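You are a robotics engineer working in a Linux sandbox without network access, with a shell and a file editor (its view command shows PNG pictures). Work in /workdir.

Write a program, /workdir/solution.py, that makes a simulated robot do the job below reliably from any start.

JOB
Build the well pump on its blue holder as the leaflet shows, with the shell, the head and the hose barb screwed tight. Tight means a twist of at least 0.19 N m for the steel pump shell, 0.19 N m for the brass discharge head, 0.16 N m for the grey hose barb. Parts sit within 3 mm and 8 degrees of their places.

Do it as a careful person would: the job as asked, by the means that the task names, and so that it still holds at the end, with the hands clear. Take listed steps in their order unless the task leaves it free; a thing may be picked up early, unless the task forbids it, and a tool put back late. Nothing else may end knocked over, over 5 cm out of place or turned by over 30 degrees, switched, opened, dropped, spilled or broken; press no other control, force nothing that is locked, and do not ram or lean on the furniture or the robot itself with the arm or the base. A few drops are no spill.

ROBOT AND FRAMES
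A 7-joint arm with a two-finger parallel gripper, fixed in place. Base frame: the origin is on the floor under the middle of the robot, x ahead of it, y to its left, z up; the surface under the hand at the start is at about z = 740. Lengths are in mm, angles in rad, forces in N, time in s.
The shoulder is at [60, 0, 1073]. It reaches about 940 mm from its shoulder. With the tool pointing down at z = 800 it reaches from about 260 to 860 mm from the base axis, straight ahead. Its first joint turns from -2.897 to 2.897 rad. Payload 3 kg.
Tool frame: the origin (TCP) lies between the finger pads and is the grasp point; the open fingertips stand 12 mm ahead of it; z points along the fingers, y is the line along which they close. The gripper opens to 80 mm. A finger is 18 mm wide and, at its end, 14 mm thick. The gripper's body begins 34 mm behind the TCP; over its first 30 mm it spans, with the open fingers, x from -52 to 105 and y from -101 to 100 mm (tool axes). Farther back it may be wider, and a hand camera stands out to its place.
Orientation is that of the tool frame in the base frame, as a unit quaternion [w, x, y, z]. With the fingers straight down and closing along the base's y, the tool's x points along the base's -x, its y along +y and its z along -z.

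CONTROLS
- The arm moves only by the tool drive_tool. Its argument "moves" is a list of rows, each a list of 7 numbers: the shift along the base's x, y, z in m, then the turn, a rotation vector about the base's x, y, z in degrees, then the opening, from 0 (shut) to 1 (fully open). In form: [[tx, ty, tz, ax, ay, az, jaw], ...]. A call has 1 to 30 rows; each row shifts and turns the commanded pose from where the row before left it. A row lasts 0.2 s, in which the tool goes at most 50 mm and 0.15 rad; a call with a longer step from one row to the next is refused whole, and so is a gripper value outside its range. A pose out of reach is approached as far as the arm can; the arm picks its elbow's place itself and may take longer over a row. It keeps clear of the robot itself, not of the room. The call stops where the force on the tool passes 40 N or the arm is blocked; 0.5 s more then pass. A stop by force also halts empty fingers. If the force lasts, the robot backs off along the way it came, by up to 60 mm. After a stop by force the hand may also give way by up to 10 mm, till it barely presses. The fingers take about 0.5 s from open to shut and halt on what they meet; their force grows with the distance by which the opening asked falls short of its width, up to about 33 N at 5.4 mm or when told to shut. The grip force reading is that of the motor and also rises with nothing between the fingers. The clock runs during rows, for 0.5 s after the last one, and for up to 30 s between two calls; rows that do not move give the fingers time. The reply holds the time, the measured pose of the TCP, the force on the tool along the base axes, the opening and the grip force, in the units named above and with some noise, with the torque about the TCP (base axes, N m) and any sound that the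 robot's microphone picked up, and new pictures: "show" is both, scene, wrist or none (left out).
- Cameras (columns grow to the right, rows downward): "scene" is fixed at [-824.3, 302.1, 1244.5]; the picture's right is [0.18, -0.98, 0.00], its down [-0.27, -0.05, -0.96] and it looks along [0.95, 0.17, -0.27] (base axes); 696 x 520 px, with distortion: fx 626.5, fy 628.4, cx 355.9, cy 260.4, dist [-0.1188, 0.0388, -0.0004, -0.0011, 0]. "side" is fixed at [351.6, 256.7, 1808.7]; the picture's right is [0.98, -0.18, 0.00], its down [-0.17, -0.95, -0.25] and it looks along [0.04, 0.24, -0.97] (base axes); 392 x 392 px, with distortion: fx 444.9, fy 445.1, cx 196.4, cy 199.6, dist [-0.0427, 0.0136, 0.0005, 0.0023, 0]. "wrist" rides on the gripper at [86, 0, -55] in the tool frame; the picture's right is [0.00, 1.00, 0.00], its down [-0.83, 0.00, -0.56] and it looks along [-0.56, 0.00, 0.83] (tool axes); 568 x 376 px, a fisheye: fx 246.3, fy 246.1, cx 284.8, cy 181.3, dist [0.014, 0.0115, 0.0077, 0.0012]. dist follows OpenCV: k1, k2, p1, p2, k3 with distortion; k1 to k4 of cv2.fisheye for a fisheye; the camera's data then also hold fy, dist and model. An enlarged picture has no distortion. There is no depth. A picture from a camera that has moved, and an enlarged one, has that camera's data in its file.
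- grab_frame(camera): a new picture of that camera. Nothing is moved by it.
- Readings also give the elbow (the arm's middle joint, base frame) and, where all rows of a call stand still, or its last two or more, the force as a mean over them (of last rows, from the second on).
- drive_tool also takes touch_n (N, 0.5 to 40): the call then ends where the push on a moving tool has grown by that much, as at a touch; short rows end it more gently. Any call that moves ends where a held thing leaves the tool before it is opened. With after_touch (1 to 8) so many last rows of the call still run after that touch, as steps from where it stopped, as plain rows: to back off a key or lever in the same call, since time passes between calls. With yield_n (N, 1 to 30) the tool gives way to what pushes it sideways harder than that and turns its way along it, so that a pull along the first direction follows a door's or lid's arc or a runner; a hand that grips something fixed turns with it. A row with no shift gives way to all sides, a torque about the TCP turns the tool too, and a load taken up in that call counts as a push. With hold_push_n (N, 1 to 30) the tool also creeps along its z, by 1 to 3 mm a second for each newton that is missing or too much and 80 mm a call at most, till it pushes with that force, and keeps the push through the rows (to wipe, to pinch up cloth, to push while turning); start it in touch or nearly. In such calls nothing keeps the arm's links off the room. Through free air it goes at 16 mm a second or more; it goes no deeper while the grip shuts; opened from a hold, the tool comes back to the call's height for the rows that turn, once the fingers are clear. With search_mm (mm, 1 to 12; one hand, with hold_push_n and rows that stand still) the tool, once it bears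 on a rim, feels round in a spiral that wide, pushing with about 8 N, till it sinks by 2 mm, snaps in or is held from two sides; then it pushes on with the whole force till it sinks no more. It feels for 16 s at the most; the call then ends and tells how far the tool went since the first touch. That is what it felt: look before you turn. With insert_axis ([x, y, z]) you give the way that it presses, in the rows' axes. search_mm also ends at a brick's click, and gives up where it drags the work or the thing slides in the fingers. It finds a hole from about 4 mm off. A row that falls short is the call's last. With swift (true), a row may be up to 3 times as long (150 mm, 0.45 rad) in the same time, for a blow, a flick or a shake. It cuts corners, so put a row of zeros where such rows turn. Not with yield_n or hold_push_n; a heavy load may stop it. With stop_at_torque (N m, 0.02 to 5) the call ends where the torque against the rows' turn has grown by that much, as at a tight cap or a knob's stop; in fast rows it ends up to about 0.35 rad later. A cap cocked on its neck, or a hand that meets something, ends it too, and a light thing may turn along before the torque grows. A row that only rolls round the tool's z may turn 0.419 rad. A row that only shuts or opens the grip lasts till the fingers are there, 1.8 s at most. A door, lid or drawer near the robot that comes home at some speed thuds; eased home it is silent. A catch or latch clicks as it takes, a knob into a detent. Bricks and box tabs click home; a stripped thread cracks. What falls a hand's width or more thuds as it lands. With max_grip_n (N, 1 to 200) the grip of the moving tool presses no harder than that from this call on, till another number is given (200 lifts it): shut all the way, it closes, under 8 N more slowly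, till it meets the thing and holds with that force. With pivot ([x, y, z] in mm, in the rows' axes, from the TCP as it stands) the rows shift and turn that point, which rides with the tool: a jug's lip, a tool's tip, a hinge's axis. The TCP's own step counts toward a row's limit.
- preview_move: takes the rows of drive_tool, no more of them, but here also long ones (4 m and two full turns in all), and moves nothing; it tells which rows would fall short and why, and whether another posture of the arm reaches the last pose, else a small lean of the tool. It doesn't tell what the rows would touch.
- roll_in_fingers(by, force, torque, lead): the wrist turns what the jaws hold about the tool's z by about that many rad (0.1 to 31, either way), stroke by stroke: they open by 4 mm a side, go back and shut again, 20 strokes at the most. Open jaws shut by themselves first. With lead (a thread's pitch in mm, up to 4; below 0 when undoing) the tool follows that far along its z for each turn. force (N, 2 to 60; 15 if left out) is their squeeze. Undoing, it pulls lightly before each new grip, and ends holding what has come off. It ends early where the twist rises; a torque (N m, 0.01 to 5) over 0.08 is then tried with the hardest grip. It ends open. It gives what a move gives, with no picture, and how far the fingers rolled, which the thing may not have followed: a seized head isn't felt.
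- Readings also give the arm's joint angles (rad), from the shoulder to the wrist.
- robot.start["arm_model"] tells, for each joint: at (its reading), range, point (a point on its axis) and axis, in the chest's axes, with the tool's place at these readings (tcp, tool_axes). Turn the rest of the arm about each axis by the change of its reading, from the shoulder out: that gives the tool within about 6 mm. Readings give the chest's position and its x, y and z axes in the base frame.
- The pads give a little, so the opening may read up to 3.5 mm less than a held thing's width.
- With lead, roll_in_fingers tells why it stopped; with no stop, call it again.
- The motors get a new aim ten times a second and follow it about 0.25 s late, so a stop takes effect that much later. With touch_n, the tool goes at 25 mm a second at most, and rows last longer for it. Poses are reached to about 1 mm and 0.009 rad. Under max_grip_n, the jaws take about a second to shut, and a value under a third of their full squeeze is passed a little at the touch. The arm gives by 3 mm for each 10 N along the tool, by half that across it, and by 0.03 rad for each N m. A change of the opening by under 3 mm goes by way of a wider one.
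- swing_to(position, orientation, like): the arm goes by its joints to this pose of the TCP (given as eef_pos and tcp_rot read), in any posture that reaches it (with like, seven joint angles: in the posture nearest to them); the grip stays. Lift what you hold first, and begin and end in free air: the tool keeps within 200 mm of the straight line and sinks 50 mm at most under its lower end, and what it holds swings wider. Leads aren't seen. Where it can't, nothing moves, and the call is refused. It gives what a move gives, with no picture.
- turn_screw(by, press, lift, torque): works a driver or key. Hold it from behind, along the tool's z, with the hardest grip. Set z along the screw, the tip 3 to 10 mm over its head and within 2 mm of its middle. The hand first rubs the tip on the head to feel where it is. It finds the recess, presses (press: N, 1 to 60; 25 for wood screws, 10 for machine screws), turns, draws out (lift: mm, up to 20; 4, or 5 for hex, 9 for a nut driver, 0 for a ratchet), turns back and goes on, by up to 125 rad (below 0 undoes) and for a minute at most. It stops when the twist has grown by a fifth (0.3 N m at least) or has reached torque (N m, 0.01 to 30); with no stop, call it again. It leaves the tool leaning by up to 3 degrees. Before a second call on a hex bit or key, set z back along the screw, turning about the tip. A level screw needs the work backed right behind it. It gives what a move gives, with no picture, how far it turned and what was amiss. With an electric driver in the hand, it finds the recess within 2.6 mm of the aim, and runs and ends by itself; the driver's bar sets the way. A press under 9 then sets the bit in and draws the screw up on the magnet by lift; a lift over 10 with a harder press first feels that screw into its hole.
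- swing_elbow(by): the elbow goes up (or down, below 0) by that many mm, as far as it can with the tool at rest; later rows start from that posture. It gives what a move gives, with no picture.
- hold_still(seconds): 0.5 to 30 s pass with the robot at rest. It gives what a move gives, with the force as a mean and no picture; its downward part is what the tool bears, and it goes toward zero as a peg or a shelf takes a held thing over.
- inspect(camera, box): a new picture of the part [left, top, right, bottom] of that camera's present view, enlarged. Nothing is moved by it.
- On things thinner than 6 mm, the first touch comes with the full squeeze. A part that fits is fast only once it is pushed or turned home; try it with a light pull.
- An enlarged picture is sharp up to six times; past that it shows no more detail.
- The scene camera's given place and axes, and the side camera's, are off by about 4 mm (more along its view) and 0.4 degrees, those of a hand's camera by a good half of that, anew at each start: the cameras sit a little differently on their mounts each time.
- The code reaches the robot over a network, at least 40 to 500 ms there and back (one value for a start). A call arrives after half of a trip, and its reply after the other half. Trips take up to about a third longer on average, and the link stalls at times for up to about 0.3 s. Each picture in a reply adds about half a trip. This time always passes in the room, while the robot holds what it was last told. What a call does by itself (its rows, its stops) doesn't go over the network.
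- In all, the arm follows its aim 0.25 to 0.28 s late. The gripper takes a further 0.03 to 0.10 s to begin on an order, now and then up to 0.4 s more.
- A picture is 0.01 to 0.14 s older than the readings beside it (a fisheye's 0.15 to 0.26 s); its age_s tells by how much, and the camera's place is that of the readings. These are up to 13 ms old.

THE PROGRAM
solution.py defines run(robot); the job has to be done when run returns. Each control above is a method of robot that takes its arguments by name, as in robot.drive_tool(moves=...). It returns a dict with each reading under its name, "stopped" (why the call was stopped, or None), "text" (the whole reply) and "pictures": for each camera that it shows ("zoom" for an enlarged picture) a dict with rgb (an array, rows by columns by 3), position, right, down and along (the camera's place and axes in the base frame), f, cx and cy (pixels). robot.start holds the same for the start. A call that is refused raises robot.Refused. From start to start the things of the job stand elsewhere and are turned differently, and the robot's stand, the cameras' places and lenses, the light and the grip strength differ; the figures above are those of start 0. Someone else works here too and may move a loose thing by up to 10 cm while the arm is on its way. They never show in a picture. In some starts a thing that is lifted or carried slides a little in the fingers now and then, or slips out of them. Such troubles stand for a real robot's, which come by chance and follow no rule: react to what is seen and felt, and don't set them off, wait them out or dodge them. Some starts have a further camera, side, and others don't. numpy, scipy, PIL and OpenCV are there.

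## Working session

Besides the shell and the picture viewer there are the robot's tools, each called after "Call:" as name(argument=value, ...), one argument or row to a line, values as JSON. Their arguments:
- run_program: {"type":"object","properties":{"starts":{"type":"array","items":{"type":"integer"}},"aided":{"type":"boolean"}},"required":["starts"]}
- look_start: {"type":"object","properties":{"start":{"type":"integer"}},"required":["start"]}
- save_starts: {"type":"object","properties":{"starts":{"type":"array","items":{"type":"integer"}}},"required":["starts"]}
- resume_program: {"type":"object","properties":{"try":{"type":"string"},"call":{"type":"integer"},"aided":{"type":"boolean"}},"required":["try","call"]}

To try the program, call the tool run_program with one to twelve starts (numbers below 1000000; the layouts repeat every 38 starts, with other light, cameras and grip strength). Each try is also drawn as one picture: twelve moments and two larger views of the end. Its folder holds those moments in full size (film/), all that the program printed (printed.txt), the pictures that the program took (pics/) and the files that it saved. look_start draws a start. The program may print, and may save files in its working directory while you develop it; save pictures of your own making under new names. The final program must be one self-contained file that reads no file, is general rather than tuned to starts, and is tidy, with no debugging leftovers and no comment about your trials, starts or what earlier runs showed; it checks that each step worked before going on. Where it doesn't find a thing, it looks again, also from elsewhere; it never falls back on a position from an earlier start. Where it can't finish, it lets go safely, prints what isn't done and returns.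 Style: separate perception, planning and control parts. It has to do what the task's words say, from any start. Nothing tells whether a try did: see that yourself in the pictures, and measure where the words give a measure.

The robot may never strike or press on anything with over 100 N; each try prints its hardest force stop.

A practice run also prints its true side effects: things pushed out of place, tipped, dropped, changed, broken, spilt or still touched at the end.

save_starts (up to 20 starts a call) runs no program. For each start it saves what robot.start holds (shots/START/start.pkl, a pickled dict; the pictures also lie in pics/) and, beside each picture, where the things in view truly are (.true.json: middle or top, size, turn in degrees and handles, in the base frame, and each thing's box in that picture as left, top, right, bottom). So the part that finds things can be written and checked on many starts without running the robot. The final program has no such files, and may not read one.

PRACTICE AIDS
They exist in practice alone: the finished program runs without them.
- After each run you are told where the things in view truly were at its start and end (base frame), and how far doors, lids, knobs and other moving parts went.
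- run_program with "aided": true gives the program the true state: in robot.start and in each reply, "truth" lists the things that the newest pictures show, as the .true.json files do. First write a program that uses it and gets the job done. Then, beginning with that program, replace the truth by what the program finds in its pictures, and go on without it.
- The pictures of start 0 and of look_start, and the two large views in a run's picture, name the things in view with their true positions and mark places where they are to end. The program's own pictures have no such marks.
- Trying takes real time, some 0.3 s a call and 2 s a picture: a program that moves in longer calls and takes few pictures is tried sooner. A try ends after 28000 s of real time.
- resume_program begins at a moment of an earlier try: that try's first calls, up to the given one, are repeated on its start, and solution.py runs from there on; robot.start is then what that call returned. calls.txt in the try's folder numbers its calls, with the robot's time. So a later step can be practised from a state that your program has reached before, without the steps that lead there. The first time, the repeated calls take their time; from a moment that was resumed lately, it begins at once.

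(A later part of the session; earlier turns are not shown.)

```bash
cd /workdir; wc -l src/*.py exp/*.py tools/*.py; cat src/a_geometry.py src/b_kit.py
```

```text
  104 src/a_geometry.py
  118 src/b_kit.py
  261 src/c_edges.py
   79 src/d_things.py
  211 src/e_parts.py
  250 src/f_reach.py
  202 src/g_plan.py
  130 src/h_arm.py
  111 exp/lib0.py
   73 exp/lib1.py
   29 exp/lib2.py
   64 exp/lib3.py
   15 exp/run1.py
   33 exp/run2.py
   43 exp/run3.py
   59 tools/cal10.py
   33 tools/cam.py
   31 tools/dev.py
   13 tools/mont.py
   12 tools/truth.py
 1871 total
"""Builds the well pump on its blue holder, step by step as its leaflet shows.

Sections: geometry, the kit's drawings, perception, planning, control, the job.
Lengths are in mm and angles in rad, in the robot's base frame unless noted.
"""
from collections import Counter
from dataclasses import dataclass

import cv2
import numpy as np
from scipy.optimize import least_squares
from scipy.spatial.transform import Rotation

# =============================================================================
# Geometry
# =============================================================================

UP = np.array([0.0, 0.0, 1.0])
BENCH_Z = 740.0
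rad = np.radians


def unit(v):
    return v / (np.linalg.norm(v, axis=-1, keepdims=True) + 1e-12)


def wrap(angle, period=2 * np.pi):
    return (angle + period / 2) % period - period / 2


def turn(vector):
    """The rotation matrix of a rotation vector."""
    return cv2.Rodrigues(np.asarray(vector, float))[0]


def turn_vector(matrix):
    return Rotation.from_matrix(matrix).as_rotvec()


def heading_vector(angle):
    return np.array([np.cos(angle), np.sin(angle), 0.0])


def bearing_of(v):
    return float(np.arctan2(v[1], v[0]))


@dataclass(frozen=True, eq=False)
class Pose:
    """A rigid placement: p is the origin, the columns of R are the axes."""
    p: np.ndarray
    R: np.ndarray

    def __matmul__(self, other):
        return Pose(self.p + self.R @ other.p, self.R @ other.R)

    def inverse(self):
        return Pose(-self.R.T @ self.p, self.R.T)

    def to_world(self, points):
        return np.asarray(points, float) @ self.R.T + self.p

    def to_local(self, points):
        return (np.asarray(points, float) - self.p) @ self.R

    def shifted(self, shift):
        return Pose(self.p + shift, self.R)

    def at_height(self, z):
        return Pose(np.array([self.p[0], self.p[1], z]), self.R)

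    def nudged(self, step):
        """Shifted by step[:3] and turned about its origin by step[3:], in its own axes."""
        return self @ Pose(np.asarray(step[:3], float), turn(step[3:]))

    def toward(self, other, share):
        swing = turn_vector(other.R @ self.R.T)
        return Pose(self.p + share * (other.p - self.p), turn(share * swing) @ self.R)

    @property
    def yaw(self):
        return bearing_of(self.R[:, 0])

    @property
    def tilt(self):
        return float(np.arccos(np.clip(self.R[2, 2], -1, 1)))


def stacked(poses):
    return np.array([pose.p for pose in poses]), np.array([pose.R for pose in poses])


def standing(xy, z=BENCH_Z, yaw=0.0):
    return Pose(np.array([xy[0], xy[1], z], float), turn(yaw * UP))


def hand_axes(heading, lean=0.0):
    """Tool axes with the camera side toward `heading` and the fingers leaning that way."""
    return turn(heading * UP) @ turn([0, -lean, 0]) @ np.diag([1.0, -1.0, -1.0])


def gap(a, b):
    """The level distance between two points."""
    return float(np.hypot(a[0] - b[0], a[1] - b[1]))


# =============================================================================
# The kit's drawings
# =============================================================================

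class Shape:
    """A turned part: its half section as (radius, height) corners, and its crisp rims."""
    CELL = 0.25

    def __init__(self, section, rims):
        self.section = np.array(section, float)
        self.rims = rims
        self.radius, self.height = self.section.max(axis=0)
        self.solid = np.zeros((int(self.height / self.CELL) + 3,
                               int(self.radius / self.CELL) + 3), np.uint8)
        cv2.fillPoly(self.solid, [np.round(self.section / self.CELL + [0, 1]).astype(np.int32)], 1)
        self.solid = cv2.erode(self.solid, np.ones((3, 3), np.uint8))

    def hides(self, points, eye):
        """Which of the points this solid hides from the eye, all in the part's frame."""
        steps = np.arange(1.2, 2 * self.radius + self.height, 0.7)
        rays = points[:, None] + unit(eye - points)[:, None] * steps[:, None]
        rows = np.round(rays[..., 2] / self.CELL + 1).astype(int)
        cols = np.round(np.hypot(rays[..., 0], rays[..., 1]) / self.CELL).astype(int)
        inside = self.solid[rows.clip(0, self.solid.shape[0] - 1),
                            cols.clip(0, self.solid.shape[1] - 1)]
        return inside.any(axis=1)


SHAPES = {
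    "screen": Shape([(24.4, 0), (25.6, 0), (25.6, 21.3), (25.1, 22), (24.4, 22)],
                    [(25.6, 0.2), (24.4, 0.1), (25.6, 21.3), (24.3, 21.8)]),
    "impeller": Shape([(4.5, 0), (18.4, 0), (18.4, 1), (7.3, 1), (7.3, 19.6), (6.9, 20), (4.5, 20)],
                      [(18.4, 0.7), (7.3, 19.8)]),
    "diffuser": Shape([(21, 0), (23.7, 0), (23.7, 19.8), (20.7, 20), (20.7, 23.1), (19.7, 24.1),
                       (8.9, 24.1), (8.9, 18), (21, 18)],
                      [(23.6, 0), (23.7, 19.8), (20.7, 23.1), (8.9, 24.1)]),
    "bearing": Shape([(4.9, 0), (23.8, 0), (23.8, 9.5), (23.3, 10), (8.9, 10), (8.9, 19.6), (8.5, 20), (4.9, 20)],
                     [(23.7, 0), (23.8, 9.5), (8.9, 19.6), (4.9, 19.9)]),
    "shell": Shape([(24.6, 0), (25.8, 0), (25.8, 107.4), (25.4, 108), (24.6, 108)],
                   [(25.7, 0), (25.8, 107.4), (24.6, 107.7)]),
    "head": Shape([(7, 0), (24.2, 0), (24.2, 8), (25.8, 8), (25.8, 15), (21.5, 19), (21.5, 34), (15.5, 34),
                   (15.5, 43), (14.5, 44), (11.7, 44), (10.9, 43.3), (10.9, 34), (7, 34)],
                  [(25.8, 8), (25.8, 15), (21.4, 34), (15.5, 42.8), (10.9, 43.3), (7, 34)]),
    "poppet": Shape([(0, 0), (10.6, 0), (10.6, 5.4), (9.9, 6), (6, 6), (6, 23), (5, 24), (0, 24)],
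                    [(10.6, 0.5), (10.6, 5.4), (6, 23), (5, 24)]),
    "barb": Shape([(16, 0), (19.7, 0), (19.7, 11.5), (19.3, 15.5), (9.3, 16), (9.3, 20), (10.8, 20), (9.4, 28),
                   (10.8, 28), (9.4, 36.4), (10.8, 36.4), (8.9, 45), (7.1, 45), (7.1, 12), (16, 12)],
                  [(19.7, 0.3), (19.3, 15.5), (10.8, 36.4), (8.9, 45), (7.1, 45)]),
    "holder": Shape([(0, 0), (33, 0), (33, 28), (31, 30), (27, 30), (27, 38), (24.2, 38), (24.2, 68.8),
                     (23.2, 70), (20.8, 70), (20.8, 73), (19.6, 74), (7, 74), (7, 74.8), (4.3, 74.8),
                     (4.3, 163.5), (2.7, 166), (0, 166)],
                    [(33, 28), (27, 30), (23.2, 70), (20.8, 73), (7, 74.8)]),
}
PLATE_HALF = np.array([60.0, 48.0])
PLATE_TOP = 8.0
BOLT_PLACE = np.array([49.0, 37.0])
BOLT_RADIUS, BOLT_TOP = 4.7, 11.2
SHAFT_RADIUS, SHAFT_TOP = 4.62, 166.0
BORE_RADIUS = 5.05
LEAFLET_CORNERS = np.array([[-210, 0, 7.5], [210, 0, 7.5], [210, 148.5, 264.7], [-210, 148.5, 264.7]])


@dataclass(frozen=True)
class Grip:
    """Where the fingers take a kind of part: across what width, how high, and over what ledge."""
    width: float
    height: float
    ledge: float = 0.0
    force: float = 20.0

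    def height_at(self, lean):
        return max(self.height, self.ledge + 1.5 + 12.3 * np.cos(lean) + 9 * np.sin(lean))


GRIPS = {
    "screen": Grip(51.2, 18), "impeller": Grip(14.6, 21, 7.2), "diffuser": Grip(47.4, 19),
    "bearing": Grip(17.8, 24, 10), "shell": Grip(51.6, 90, 0, 30), "head": Grip(44, 33, 19, 30),
    "poppet": Grip(12, 22, 6), "barb": Grip(21.6, 33, 16, 25),
}
WRENCH_GRIPS = {"shell": GRIPS["shell"], "head": GRIPS["head"], "barb": Grip(39.4, 16.5)}


@dataclass(frozen=True)
class Step:
    """A step of the leaflet. Heights are those of the part's foot over the holder's."""
    number: int
    kind: str
    rest: float             # where the part comes to rest when it is put on
    gate: float             # just above where it begins to fit snugly
    glide: float = 0.0      # how far it is guided down by its fit, once let go
    twist: float = 0.0      # for a screwed part, the twist in N m that counts as tight

    @property
    def hover(self):
        return max(SHAFT_TOP + 9, self.rest + 27 * (self.kind == "barb"), self.gate + 6)

    @property
    def seat(self):
        return self.rest - (THREAD_TRAVEL if self.twist else 0)

    def __str__(self):
        return f"step {self.number} ({self.kind})"


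THREAD_PITCH, THREAD_TRAVEL = 1.5, 4.5
STEPS = [
    Step(2, "screen", 38, 73, glide=25),
    *(step for stage in range(4) for step in (
        Step(3 + 2 * stage, "impeller", 75 + 20 * stage, 168, glide=47),
        Step(4 + 2 * stage, "diffuser", 70 + 20 * stage, 79 + 20 * stage))),
    Step(11, "bearing", 150, 168),
    Step(12, "shell", 65, 172, twist=0.19),
    Step(13, "head", 165.5, 172, twist=0.19),
    Step(14, "poppet", 195, 208, glide=6),
    Step(15, "barb", 199.5, 209, twist=0.16),
]
```

```bash
cd /workdir; cat src/c_edges.py src/d_things.py
```

```text
# =============================================================================
# Perception: pictures and edge fits
# =============================================================================

def sample(image, pixels):
    """Bilinear look-up at an array of (column, row) places; zero outside the image."""
    flat = pixels.reshape(-1, 2).astype(np.float32)
    padded = np.zeros((-(-len(flat) // 512) * 512 + 512, 2), np.float32)
    padded[:len(flat)] = flat
    values = cv2.remap(image, padded.reshape(-1, 512, 2), None, cv2.INTER_LINEAR)
    return values.reshape(-1, *image.shape[2:])[:len(flat)].reshape(*pixels.shape[:-1], *image.shape[2:])


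class Camera:
    """A lens at a pose (x right, y down, z along the view)."""

    def __init__(self, data, pose=None):
        u, _, vt = np.linalg.svd(np.array([data["right"], data["down"], data["along"]], float).T)
        self.given = self.pose = pose or Pose(np.array(data["position"], float), u @ vt)
        self.focal = np.array([data["f"], data.get("fy", data["f"])], float)
        self.centre = np.array([data["cx"], data["cy"]], float)
        self.model, self.dist = data.get("model"), data.get("dist")
        self.size = np.array(data["rgb"].shape[1::-1])

    def project(self, points, pose=None):
        q = (pose or self.pose).to_local(points)
        if self.model == "fisheye":
            r = np.hypot(q[..., 0], q[..., 1]) + 1e-9
            t = np.arctan2(r, q[..., 2])
            xy = q[..., :2] * (t * np.polyval([*self.dist[::-1], 1], t * t) / r)[..., None]
        else:
            xy = (q[..., :2] / np.maximum(q[..., 2:], 1e-3)).clip(-50, 50)
            if self.model is not None:
                k1, k2, p1, p2, k3 = self.dist
                x, y = xy[..., 0], xy[..., 1]
                r2 = np.minimum(x * x + y * y, 1.0)
                g = 1 + r2 * (k1 + r2 * (k2 + r2 * k3))
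                xy = np.stack([x * g + 2 * p1 * x * y + p2 * (r2 + 2 * x * x),
                               y * g + p1 * (r2 + 2 * y * y) + 2 * p2 * x * y], axis=-1)
        return xy * self.focal + self.centre

    def scale_at(self, point):
        """Pixels per mm at a point."""
        distance = np.linalg.norm(point - self.pose.p)
        return self.focal[0] / (distance if self.model == "fisheye"
                                else max(self.pose.to_local(point)[2], 0.3 * distance))


class Picture(Camera):
    """A camera's picture, with a mask of the pixels that show the room."""

    def __init__(self, data, pose=None):
        super().__init__(data, pose)
        self.rgb = np.ascontiguousarray(data["rgb"])
        self.log = np.log(self.rgb.astype(np.float32) + 15)
        self.free = np.zeros(self.rgb.shape[:2], np.float32)
        self.free[3:-3, 3:-3] = 1
        self._slopes = {}

    def hide(self, corners):
        """Marks the outline of a convex body as not showing the room."""
        if (self.pose.to_local(corners)[:, 2] > 1).all():
            hull = cv2.convexHull(self.project(corners).clip(-20000, 20000).astype(np.int32))
            cv2.fillConvexPoly(self.free, hull, 0)

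    def shows(self, points):
        return sample(self.free, self.project(points)) > 0.99

    def colours(self, points):
        return sample(self.log, self.project(points))

    def slopes(self, blur):
        """Colour gradients along columns and rows, in units of the picture's grain."""
        blur = round(blur * 2) / 2
        if blur not in self._slopes:
            smooth = cv2.GaussianBlur(self.log, (0, 0), blur)
            gx, gy = cv2.Sobel(smooth, -1, 1, 0, scale=1 / 8), cv2.Sobel(smooth, -1, 0, 1, scale=1 / 8)
            grain = np.percentile(np.sqrt((gx * gx + gy * gy).sum(axis=-1))[::4, ::4], 35)
            grain = np.float32(max(grain, 0.004 / blur))
            self._slopes[blur] = gx / grain, gy / grain
        return self._slopes[blur]

    def across(self, pixels, normals, blur):
        """The colour change across curves, less the change along them."""
        gx, gy = (sample(g, pixels) for g in self.slopes(blur))
        nx, ny = normals[..., :1], normals[..., 1:]
        return (np.linalg.norm(gx * nx + gy * ny, axis=-1)
                - np.linalg.norm(gy * nx - gx * ny, axis=-1))

    def trace(self, points, tangents):
        """The pixels of curve points, and the curves' normals there."""
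        pixels = self.project(points)
        step = unit(self.project(points + 0.01 * tangents) - pixels)
        return pixels, np.stack([-step[..., 1], step[..., 0]], axis=-1)


def ring(radius, z, count=48):
    """Points and tangents of a level circle."""
    a = (np.arange(count) + 0.5) * 2 * np.pi / count
    return (np.stack([radius * np.cos(a), radius * np.sin(a), np.full(count, z)], axis=-1),
            np.stack([-np.sin(a), np.cos(a), np.zeros(count)], axis=-1))


def line(a, b, count):
    a, b = np.asarray(a, float), np.asarray(b, float)
    return a + np.linspace(0, 1, count + 2)[1:-1, None] * (b - a), np.tile(unit(b - a), (count, 1))


def joined(curves):
    return tuple(np.concatenate(parts) for parts in zip(*curves))


def polygon(corners, count):
    return joined([line(a, b, count) for a, b in zip(corners, np.roll(corners, -1, axis=0))])


def hexagon(radius, z, centre=(0.0, 0.0), yaw=0.0):
    a = yaw + np.arange(6) * np.pi / 3
    return np.stack([centre[0] + radius * np.cos(a), centre[1] + radius * np.sin(a), np.full(6, z)], axis=-1)


def rectangle(half, z):
    return np.array([[sx * half[0], sy * half[1], z] for sx, sy in ((1, 1), (-1, 1), (-1, -1), (1, -1))])


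def turned_edges(shape, eye):
    """The rims and the flanks' outlines of a turned part, in its own frame."""
    curves = [ring(r, z, int(24 + 1.6 * r)) for r, z in shape.rims]
    for (r0, z0), (r1, z1) in zip(shape.section, shape.section[1:]):
        if z1 - z0 > 6 and r0 == r1 and 5 < r0 < np.hypot(*eye[:2]):
            for side in (-1, 1):
                foot = r0 * heading_vector(bearing_of(eye) + side * np.arccos(r0 / np.hypot(*eye[:2])))
                curves.append(line(foot + z0 * UP, foot + z1 * UP, min(20, int((z1 - z0) / 2.5) + 1)))
    return curves


def outline_of(kind, extra=()):
    """A function that gives the edges of a part that show from an eye point in its frame."""
    shape = SHAPES[kind]

    def outline(eye):
        points, tangents = joined(turned_edges(shape, eye) + list(extra))
        seen = ~shape.hides(points, eye)
        return points[seen], tangents[seen]
    return outline


def placed_edges(picture, outline, pose):
    """The outline's points in the part's frame that the picture shows, with pixels and normals."""
    points, tangents = outline(pose.to_local(picture.pose.p))
    seen = picture.shows(pose.to_world(points))
    points, tangents = points[seen], tangents[seen]
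    return (points, *picture.trace(pose.to_world(points), tangents @ pose.R.T))


def edge_support(picture, pixels, normals, blur=1.0):
    """For each curve point, how surely an edge runs through it: 0 to 1."""
    strength = np.maximum(picture.across(pixels, normals, blur), 0)
    return strength ** 2 / (strength ** 2 + 3.0 ** 2)


def nearest_edges(picture, pixels, normals, reach):
    """For each curve point, the pixel of the best edge within reach across it, and its weight."""
    offsets = np.arange(-reach - 0.5, reach + 0.6, 0.5)
    strength = picture.across(pixels[:, None] + offsets[:, None] * normals[:, None],
                              normals[:, None], 1.0 if reach < 5 else 1.5)
    before, here, after = strength[:, :-2], strength[:, 1:-1], strength[:, 2:]
    merit = np.where((here > before) & (here >= after) & (here > 0), np.sqrt(np.abs(here)), 0)
    best = (merit * np.exp(-(offsets[1:-1] / reach) ** 2)).argmax(axis=1)
    a, b, c, found = (v[np.arange(len(best)), best] for v in (before, here, after, merit))
    offset = offsets[1:-1][best] + 0.25 * ((a - c) / np.minimum(a - 2 * b + c, -1e-6)).clip(-1, 1)
    return pixels + offset[:, None] * normals, np.where(found > 0, b ** 2 / (b ** 2 + 3.0 ** 2), 0)


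def shift_support(picture, points, tangents, shifts, blur=1.0):
    """For each shift of a set of curve points, the edge support of each point."""
    pixels = picture.project(points + shifts[:, None])
    return edge_support(picture, pixels, picture.trace(points, tangents)[1], blur) * sample(picture.free, pixels)


def best_shift(picture, outline, pose, shifts, blur):
    """The shift of the pose, among the given ones, with which its edges match best."""
    points, tangents = outline(pose.to_local(picture.pose.p))
    thin = slice(None, None, max(1, len(points) // 150))
    support = shift_support(picture, pose.to_world(points[thin]), tangents[thin] @ pose.R.T, shifts, blur)
    return shifts[support.mean(axis=1).argmax()]


def best_placement(pictures, curves, poses, shifts, blur):
    """The pose and shift, among the given ones, with which the curves match the pictures best."""
    support = np.array([sum(shift_support(picture, pose.to_world(curves[0]), curves[1] @ pose.R.T, shifts, blur)
                            for picture in pictures).sum(axis=1) for pose in poses])
    pose, shift = np.unravel_index(support.argmax(), support.shape)
    return poses[pose].shifted(shifts[shift])


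def grid_shifts(span, step, axes=((1, 0, 0), (0, 1, 0))):
    ticks = np.arange(-round(span / step), round(span / step) + 1) * step
    return np.stack(np.meshgrid(ticks, ticks), axis=-1).reshape(-1, 2) @ np.array(axes, float)


@dataclass
class Fit:
    pose: Pose
    match: float                # the share of the shown outline that lies on edges
    count: int                  # the outline points that were shown
    mount: np.ndarray = None


def fit_pose(pictures, outline, pose, spread, reach=1.5, mount=None, marks=()):
    """Moves the pose until its outline lies on the pictures' edges.

    spread holds how far the pose may be off in its six own freedoms (0: fixed) and reach how
    far, in mm, edges are sought at first. With a mount, the camera's mount error is fitted too,
    helped by marks: (picture, outline, pose) of things whose place is known.
    """
    spread = np.array([*spread, *((3, 3, 3, 0.006, 0.006, 0.006) if mount is not None else (0,) * 6)], float)
    loose = spread > 0
    state = np.concatenate([np.zeros(6), np.zeros(6) if mount is None else mount])
    sightings = [(picture, outline, None) for picture in pictures] + list(marks)

    def offsets(picture, known, points, normals, edges):
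        view = picture.pose if mount is None else picture.given.nudged(state[6:])
        pixels = picture.project((known or pose.nudged(state[:6])).to_world(points), view)
        return ((pixels - edges) * normals).sum(axis=1)

    def misfit(values, found):
        state[loose] = values * spread[loose]
        terms = [values]
        for *sighting, weights, tolerance in found:
            off = offsets(*sighting) / tolerance
            terms.append(weights * off / (1 + off * off) ** 0.375)
        return np.concatenate(terms)

    for share in (1.0, 0.7, 0.45, 0.3, 0.2):
        found = []
        for picture, edges_of, known in sightings:
            if mount is not None:
                picture.pose = picture.given.nudged(state[6:])
            points, pixels, normals = placed_edges(picture, edges_of, known or pose.nudged(state[:6]))
            span = max(2.0, share * reach * picture.scale_at((known or pose).p))
            if len(points):
                found.append((picture, known, points, normals,
                              *nearest_edges(picture, pixels, normals, span), span / 2.5))
        if not found:
            return Fit(pose, 0.0, 0, mount)
        if loose.any():
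            misfit(least_squares(misfit, state[loose] / spread[loose], args=(found,), max_nfev=12).x, found)
    hits = np.concatenate([weights * (np.abs(offsets(*sighting)) < max(1.0, 0.2 * sighting[0].scale_at(pose.p)))
                           for *sighting, weights, _ in found])
    return Fit(pose.nudged(state[:6]), float(hits.mean()), len(hits), None if mount is None else state[6:].copy())


def fit_standing(picture, outline, pose, span):
    """Finds a thing that stands upright within `span` of the pose, at the pose's height."""
    scale = picture.scale_at(pose.p)
    step = max(0.6, 1.0 / scale, span / 22)
    pose = pose.shifted(best_shift(picture, outline, pose, grid_shifts(span, step), max(1.0, 0.6 * step * scale)))
    return fit_pose([picture], outline, pose, (5, 5, 0, 0, 0, 0), reach=1.5 * step)


# =============================================================================
# Perception: the holder, the leaflet and the hand
# =============================================================================

CAMERA_IN_TOOL = Pose(np.array([86.0, 0.0, -55.0]), turn([0, -np.arctan2(0.5627, 0.8267), 0]) @ turn(np.pi / 2 * UP))


def holder_outline(eye):
    bolt_points, bolt_tangents = ring(BOLT_RADIUS, BOLT_TOP - 0.5, 8)
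    return outline_of("holder", [
        polygon(rectangle(PLATE_HALF, PLATE_TOP), 14),
        *((bolt_points + place, bolt_tangents) for place in rectangle(BOLT_PLACE, 0)),
        *(line(corner + 76 * UP, corner + SHAFT_TOP * UP, 10) for corner in hexagon(SHAFT_RADIUS, 0))])(eye)


def holder_guesses(picture):
    """Places, with their merit, where a brass part shows over a blue plate of the holder's size."""
    smooth = cv2.GaussianBlur(picture.log, (0, 0), 1.0)
    warmth = smooth[..., 0] - smooth[..., 2]
    warmth -= np.median(warmth)
    blue, brass = ((-warmth - 0.25) / 0.35).clip(0, 1), ((warmth - 0.15) / 0.35).clip(0, 1)
    spots = grid_shifts(950, 8) + BENCH_Z * UP
    spots = spots[(np.hypot(spots[:, 0], spots[:, 1]) < 950) & picture.shows(spots)]

    def share(colour, radius, z):
        return sample(colour, picture.project(spots[:, None] + ring(radius, z, 10)[0])).mean(axis=1)

    merit = share(blue, 44, PLATE_TOP) * share(brass, 14, 62) * (1 - share(blue, 100, 0)) ** 2
    guesses = []
    while len(guesses) < 3 and merit.max(initial=0) > 0.1:
        best = merit.argmax()
        guesses.append((float(merit[best]), spots[best]))
        merit[np.linalg.norm(spots - spots[best], axis=1) < 120] = 0
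    return guesses


def fit_holder(picture, guess):
    """The holder near a guess, its y axis pointing away from the robot."""
    nearer = [spot for _, spot in holder_guesses(picture) if gap(spot, guess) < 100]
    place = fit_standing(picture, outline_of("holder"), standing(nearer[0] if nearer else guess), 25).pose.p
    plate = polygon(rectangle(PLATE_HALF, PLATE_TOP), 20)
    pose = best_placement([picture], plate, [standing(place, yaw=bearing_of(place) - yaw)
                                             for yaw in rad(np.arange(0, 180, 1.5))], np.zeros((1, 3)), 2.0)
    return fit_pose([picture], holder_outline, pose, (5, 5, 5, 0, 0, 0.05), reach=4)


def leaflet_outline(eye=None):
    return polygon(LEAFLET_CORNERS, 20)


def fit_leaflet(frames, holder):
    """The leaflet's board, which stands on the far side of the holder."""
    poses = [holder @ standing((0, 210), 0, yaw) for yaw in rad(np.arange(-15, 16, 1.5))]
    pose = best_placement(frames, leaflet_outline(), poses, grid_shifts(120, 5, holder.R.T[:2]), 1.5)
    return fit_pose(frames, leaflet_outline, pose, (8, 8, 0, 0, 0, 0.03), reach=6)


def impeller_outline(eye):
    return outline_of("impeller", [polygon(hexagon(BORE_RADIUS, 20), 5)])(eye)


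def fingertip_outline(opening):
    """The crisp edges of the two finger pads, in the tool frame."""
    edges = [((5, 1.5, 12.3), (5, 9, 12.3)), ((-9, 0.5, -5.7), (-9, 8, -5.7)), ((9, 9.1, -6), (9, 9.1, 9))]
    curves = joined([line(*(np.add(ends, [0, opening / 2, 0]) * [1, side, 1]), 16)
                     for ends in edges for side in (-1, 1)])
    return lambda eye: curves


def fingertip_mount(picture, tool, opening):
    """The shift of the camera on its mount with which the fingertips show where they are."""
    outline = fingertip_outline(opening)
    shifts = np.concatenate([grid_shifts(5, 0.5, picture.given.R.T[:2]) + depth * picture.given.R[:, 2]
                             for depth in range(-6, 7, 2)])
    seen = fit_pose([picture], outline, tool.shifted(best_shift(picture, outline, tool, shifts, 2.0)),
                    (3, 3, 3, 0, 0, 0))
    return np.r_[(tool.p - seen.pose.p) @ picture.given.R, 0, 0, 0], seen.match
```

```bash
cd /workdir; cat src/e_parts.py
```

```text
# =============================================================================
# Perception: loose parts and other things on the bench
# =============================================================================

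@dataclass(eq=False)
class Part:
    kind: str
    pose: Pose
    score: float = 1.0

    def hull(self):
        """Points whose convex hull is the part's."""
        section = SHAPES[self.kind].section
        return self.pose.to_world(np.concatenate([ring(radius, z, 16)[0] for radius, z in section]))


# For each kind, in the order of the search: a ring (radius, height) on its upper face, and the
# least and most by which brightness, warmth and greenness there differ from the bench round it.
LOOKS = {
    "shell": ((15, 108), (-2.0, -0.2, -0.15), (-0.3, 0.35, 0.15)),
    "head": ((13, 44), (-0.9, 0.45, 0.05), (0.8, 1.4, 0.4)),
    "bearing": ((17, 10), (-0.8, -0.35, 0.15), (0.2, 0.1, 1.0)),
    "poppet": ((3, 24), (-0.8, 0.6, -0.3), (0.3, 2.2, 0.2)),
    "diffuser": ((15, 24), (-1.4, -0.15, -0.1), (-0.3, 0.15, 0.05)),
    "impeller": ((12, 3), (-0.4, 0.05, -0.03), (0.6, 0.35, 0.12)),
    "barb": ((15, 16), (-0.6, -0.2, -0.1), (0.15, 0.05, 0.05)),
    "screen": ((12, 0), (-0.4, -0.1, -0.06), (0.15, 0.1, 0.06)),
}
CLEAR_SIGHTING, FAIR_SIGHTING = 0.72, 0.55
TINTS = np.array([[1 / 3, 1 / 3, 1 / 3], [1, 0, -1], [-0.5, 1, -0.5]], np.float32).T


class RimFinder:
    """Lays a picture onto the bench's plane, one pixel to a mm, where level rims are circles."""

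    def __init__(self, picture, bench_z, half=230):
        ray = picture.pose.R @ np.r_[(picture.size / 2 - picture.centre) / picture.focal, 1]
        middle = picture.pose.p + ray * (bench_z - picture.pose.p[2]) / min(ray[2], -0.3)
        self.spots = grid_shifts(half, 1.0).reshape(2 * half + 1, -1, 3) + [*middle[:2], bench_z]
        self.picture, self.eye = picture, picture.pose.p - self.spots[0, 0]
        pixels = picture.project(self.spots)
        flat = sample(cv2.GaussianBlur(picture.log, (0, 0), 0.4 * picture.scale_at(middle)), pixels)
        flat = cv2.GaussianBlur(flat, (0, 0), 0.8)
        free = cv2.erode(sample(picture.free, pixels), np.ones((5, 5))) > 0.99
        gx, gy = cv2.Sobel(flat, -1, 1, 0), cv2.Sobel(flat, -1, 0, 1)
        xx, yy, xy = ((a * b).sum(axis=-1) for a, b in ((gx, gx), (gy, gy), (gx, gy)))
        grain = np.percentile((xx + yy)[free], 35) if free.any() else 1.0
        weight = (free / (xx + yy + 9 * grain + 1e-3)).astype(np.float32)
        self.directions = (xx - yy) * weight, 2 * xy * weight

    def rim(self, radius, z):
        """For each spot, how well the edges run along a rim that is centred over it."""
        grow = self.eye[2] / max(self.eye[2] - z, 0.3 * self.eye[2])
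        reach = int(radius * grow) + 2
        y, x = np.mgrid[-reach:reach + 1, -reach:reach + 1]
        band = (1 - np.abs(np.hypot(x, y) - radius * grow)).clip(0)
        match = sum(cv2.filter2D(direction, -1, band * wave(2 * np.arctan2(y, x)) / band.sum())
                    for direction, wave in zip(self.directions, (np.cos, np.sin)))
        return cv2.warpAffine(match, np.c_[grow * np.eye(2), (1 - grow) * self.eye[:2]], match.shape[::-1],
                              flags=cv2.INTER_LINEAR | cv2.WARP_INVERSE_MAP)

    def places(self, kind):
        """The spots where a part of this kind may stand, the likeliest first."""
        match = np.mean([self.rim(*rim) for rim in SHAPES[kind].rims], axis=0)
        peaks = (match >= cv2.dilate(match, np.ones((9, 9)))) & (match > 0.3)
        places = self.spots[peaks][np.argsort(-match[peaks])[:40]]
        misfits = (colour_misfit(self.picture, kind, place) for place in places)
        return [place for place, misfit in zip(places, misfits) if misfit is not None and misfit < 0.2]


def colour_misfit(picture, kind, place):
    """By how much the colour at a place lies outside of what this kind shows; None if out of view."""
    face_ring, least, most = LOOKS[kind]
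    face = place + ring(*face_ring, 16)[0]
    bench = place + np.concatenate([ring(radius, 0, 24)[0] for radius in (35, 45, 60)])
    face, bench = face[picture.shows(face)], bench[picture.shows(bench)]
    if len(face) < 10 or len(bench) < 10:
        return None
    tint = (np.median(picture.colours(face), axis=0) - np.median(picture.colours(bench), axis=0)) @ TINTS
    return float(np.abs(tint - tint.clip(least, most)).sum())


def sighting(picture, kind, place, span=2.0):
    """The best upright part of this kind within span of the place; None if that is out of view."""
    shape, eye = SHAPES[kind], picture.pose.p - place
    misfit = colour_misfit(picture, kind, place)
    if misfit is None:
        return None
    curves = turned_edges(shape, eye)
    curve_of = np.repeat(np.arange(len(curves)), [len(points) for points, _ in curves])
    points, tangents = joined(curves)
    facing = ~shape.hides(points, eye)
    seen = facing & picture.shows(place + points)
    if seen.sum() < 0.7 * facing.sum():
        return None
    shifts = grid_shifts(span, 0.67)
    support = shift_support(picture, place + points[seen], tangents[seen], shifts)
    best = support.mean(axis=1).argmax()
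    weakest = min((support[best, curve_of[seen] == rim].mean() for rim in range(len(shape.rims))
                   if (curve_of[seen] == rim).sum() >= 12), default=0.0)
    return Part(kind, Pose(place + shifts[best], np.eye(3)), (support[best].mean() + weakest) / 2 - min(misfit, 0.5))


def agreed_sighting(stations, kind, place):
    """The part as the two best stations see it; each station is a list of pictures."""
    seen = [max(filter(None, (sighting(picture, kind, place) for picture in pictures)),
                key=lambda part: part.score, default=None) for pictures in stations]
    seen = sorted(filter(None, seen), key=lambda part: -part.score)[:2]
    if not seen:
        return None
    score = np.mean([part.score for part in seen]) - 0.05 * (len(seen) < 2)
    return Part(kind, seen[0].pose.toward(seen[-1].pose, 0.5), score)


def find_parts(stations, wanted, holder):
    """The upright parts in the stations' pictures, at most as many of each kind as are wanted.

    Clear sightings come first. What is found is marked as hidden in the pictures, so that it
    isn't taken for something else too.
    """
    pictures = sum(stations, [])
    finders = [RimFinder(picture, holder.p[2]) for picture in pictures]
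    found, places = [], {}

    def missing(kind):
        return wanted.get(kind, 0) > sum(part.kind == kind for part in found)

    def vacant(kind, place):
        return ((np.abs(holder.to_local(place)[:2]) > PLATE_HALF).any()
                and all(gap(place, part.pose.p) > SHAPES[kind].radius + SHAPES[part.kind].radius - 5 for part in found))

    for least in np.linspace(CLEAR_SIGHTING, FAIR_SIGHTING, 3):
        for kind in filter(missing, LOOKS):
            if kind not in places:
                places[kind] = thinned([place for finder in finders for place in finder.places(kind)], 3)
            parts = filter(None, (agreed_sighting(stations, kind, place) for place in places[kind] if vacant(kind, place)))
            for part in sorted(parts, key=lambda part: -part.score):
                if part.score > least and missing(kind) and vacant(kind, part.pose.p):
                    found.append(part)
                    for picture in pictures:
                        picture.hide(part.hull())
    return found


def thinned(places, spacing):
    kept = []
    for place in places:
        if all(gap(place, other) > spacing for other in kept):
            kept.append(place)
    return kept


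def exact_outline(kind):
    return impeller_outline if kind == "impeller" else outline_of(kind)


def fit_close(picture, part):
    """The exact pose of an upright part from near by, with the turn of an impeller's bore."""
    fit = fit_standing(picture, outline_of(part.kind), part.pose, 5)
    if part.kind != "impeller":
        return fit
    return max((fit_pose([picture], impeller_outline, fit.pose.nudged([0, 0, 0, 0, 0, yaw]), (2, 2, 0, 0, 0, 0.3))
                for yaw in rad([-20, 0, 20])), key=lambda fit: fit.match)


def fit_held(picture, part, tool):
    """The pose of a part in the fingers, which may have slid along them or swivelled between them."""
    outline, spin = exact_outline(part.kind), 0.1 * (part.kind == "impeller")
    near = fit_pose([picture], outline, part.pose, (2, 2, 0, 0.03, 0.03, spin), reach=2)
    steady = gap(near.pose.p, part.pose.p) < 1.5
    if steady and near.match > 0.6:
        return near
    grip = tool.inverse() @ part.pose
    fits = []
    for swivel in rad(np.arange(-20, 21, 5)):
        pose = tool.nudged([0, 0, 0, 0, swivel, 0]) @ grip
        pose = pose.shifted(best_shift(picture, outline, pose, grid_shifts(12, 0.8, tool.R.T[::2]), 2.5))
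        fits.append(fit_pose([picture], outline, pose, (3, 3, 3, 0.1, 0.1, spin), reach=2))
    wide = max(fits, key=lambda fit: fit.match)
    return wide if wide.match > near.match + 0.1 * steady else near


def fit_on_axis(picture, kind, holder, heights):
    """The best fit of a part that is threaded on the pump's axis at one of the heights."""
    outline = outline_of(kind)
    pose = holder.shifted(heights[0] * UP)
    fits = []
    for span in np.array_split(heights - heights[0], max(1, len(heights) // 16)):
        start = pose.shifted(best_shift(picture, outline, pose, span[:, None] * UP, 2.0))
        fits.append(fit_pose([picture], outline, start, (0.5, 0.5, 3, 0.05, 0.05, 0), reach=1.5))
    return max(fits, key=lambda fit: fit.match)


def find_clutter(frames, holder):
    """Posts (x, y, radius, top) that cover whatever stands out in colour in all of the frames."""
    spots = holder.to_world(grid_shifts(600, 20))
    heights = np.arange(8, 120, 10)
    cells = spots[:, None] + heights[:, None] * UP
    votes, views = np.zeros((2, *cells.shape[:2]))
    for frame in frames:
        hue = (128 + 80 * cv2.GaussianBlur(frame.log, (0, 0), 1.0) @ TINTS).clip(0, 255).astype(np.uint8)
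        odd = cv2.absdiff(hue, cv2.medianBlur(hue, 141))[..., 1:].max(axis=-1) > 80 * 0.22
        busy = cv2.morphologyEx(frame.log, cv2.MORPH_GRADIENT, np.ones((7, 7)))
        odd = cv2.dilate(np.float32(odd & (busy.max(axis=-1) > 0.3)), np.ones((7, 7)))
        shown = frame.shows(cells)
        views += shown
        votes += shown * (sample(odd, frame.project(cells)) > 0.5)
    filled = np.cumprod((votes == views) & (views > 0), axis=1).sum(axis=1)
    return np.c_[spots[:, :2], np.full(len(spots), 12.0), holder.p[2] + 10 * filled + 5][filled > 0]
```

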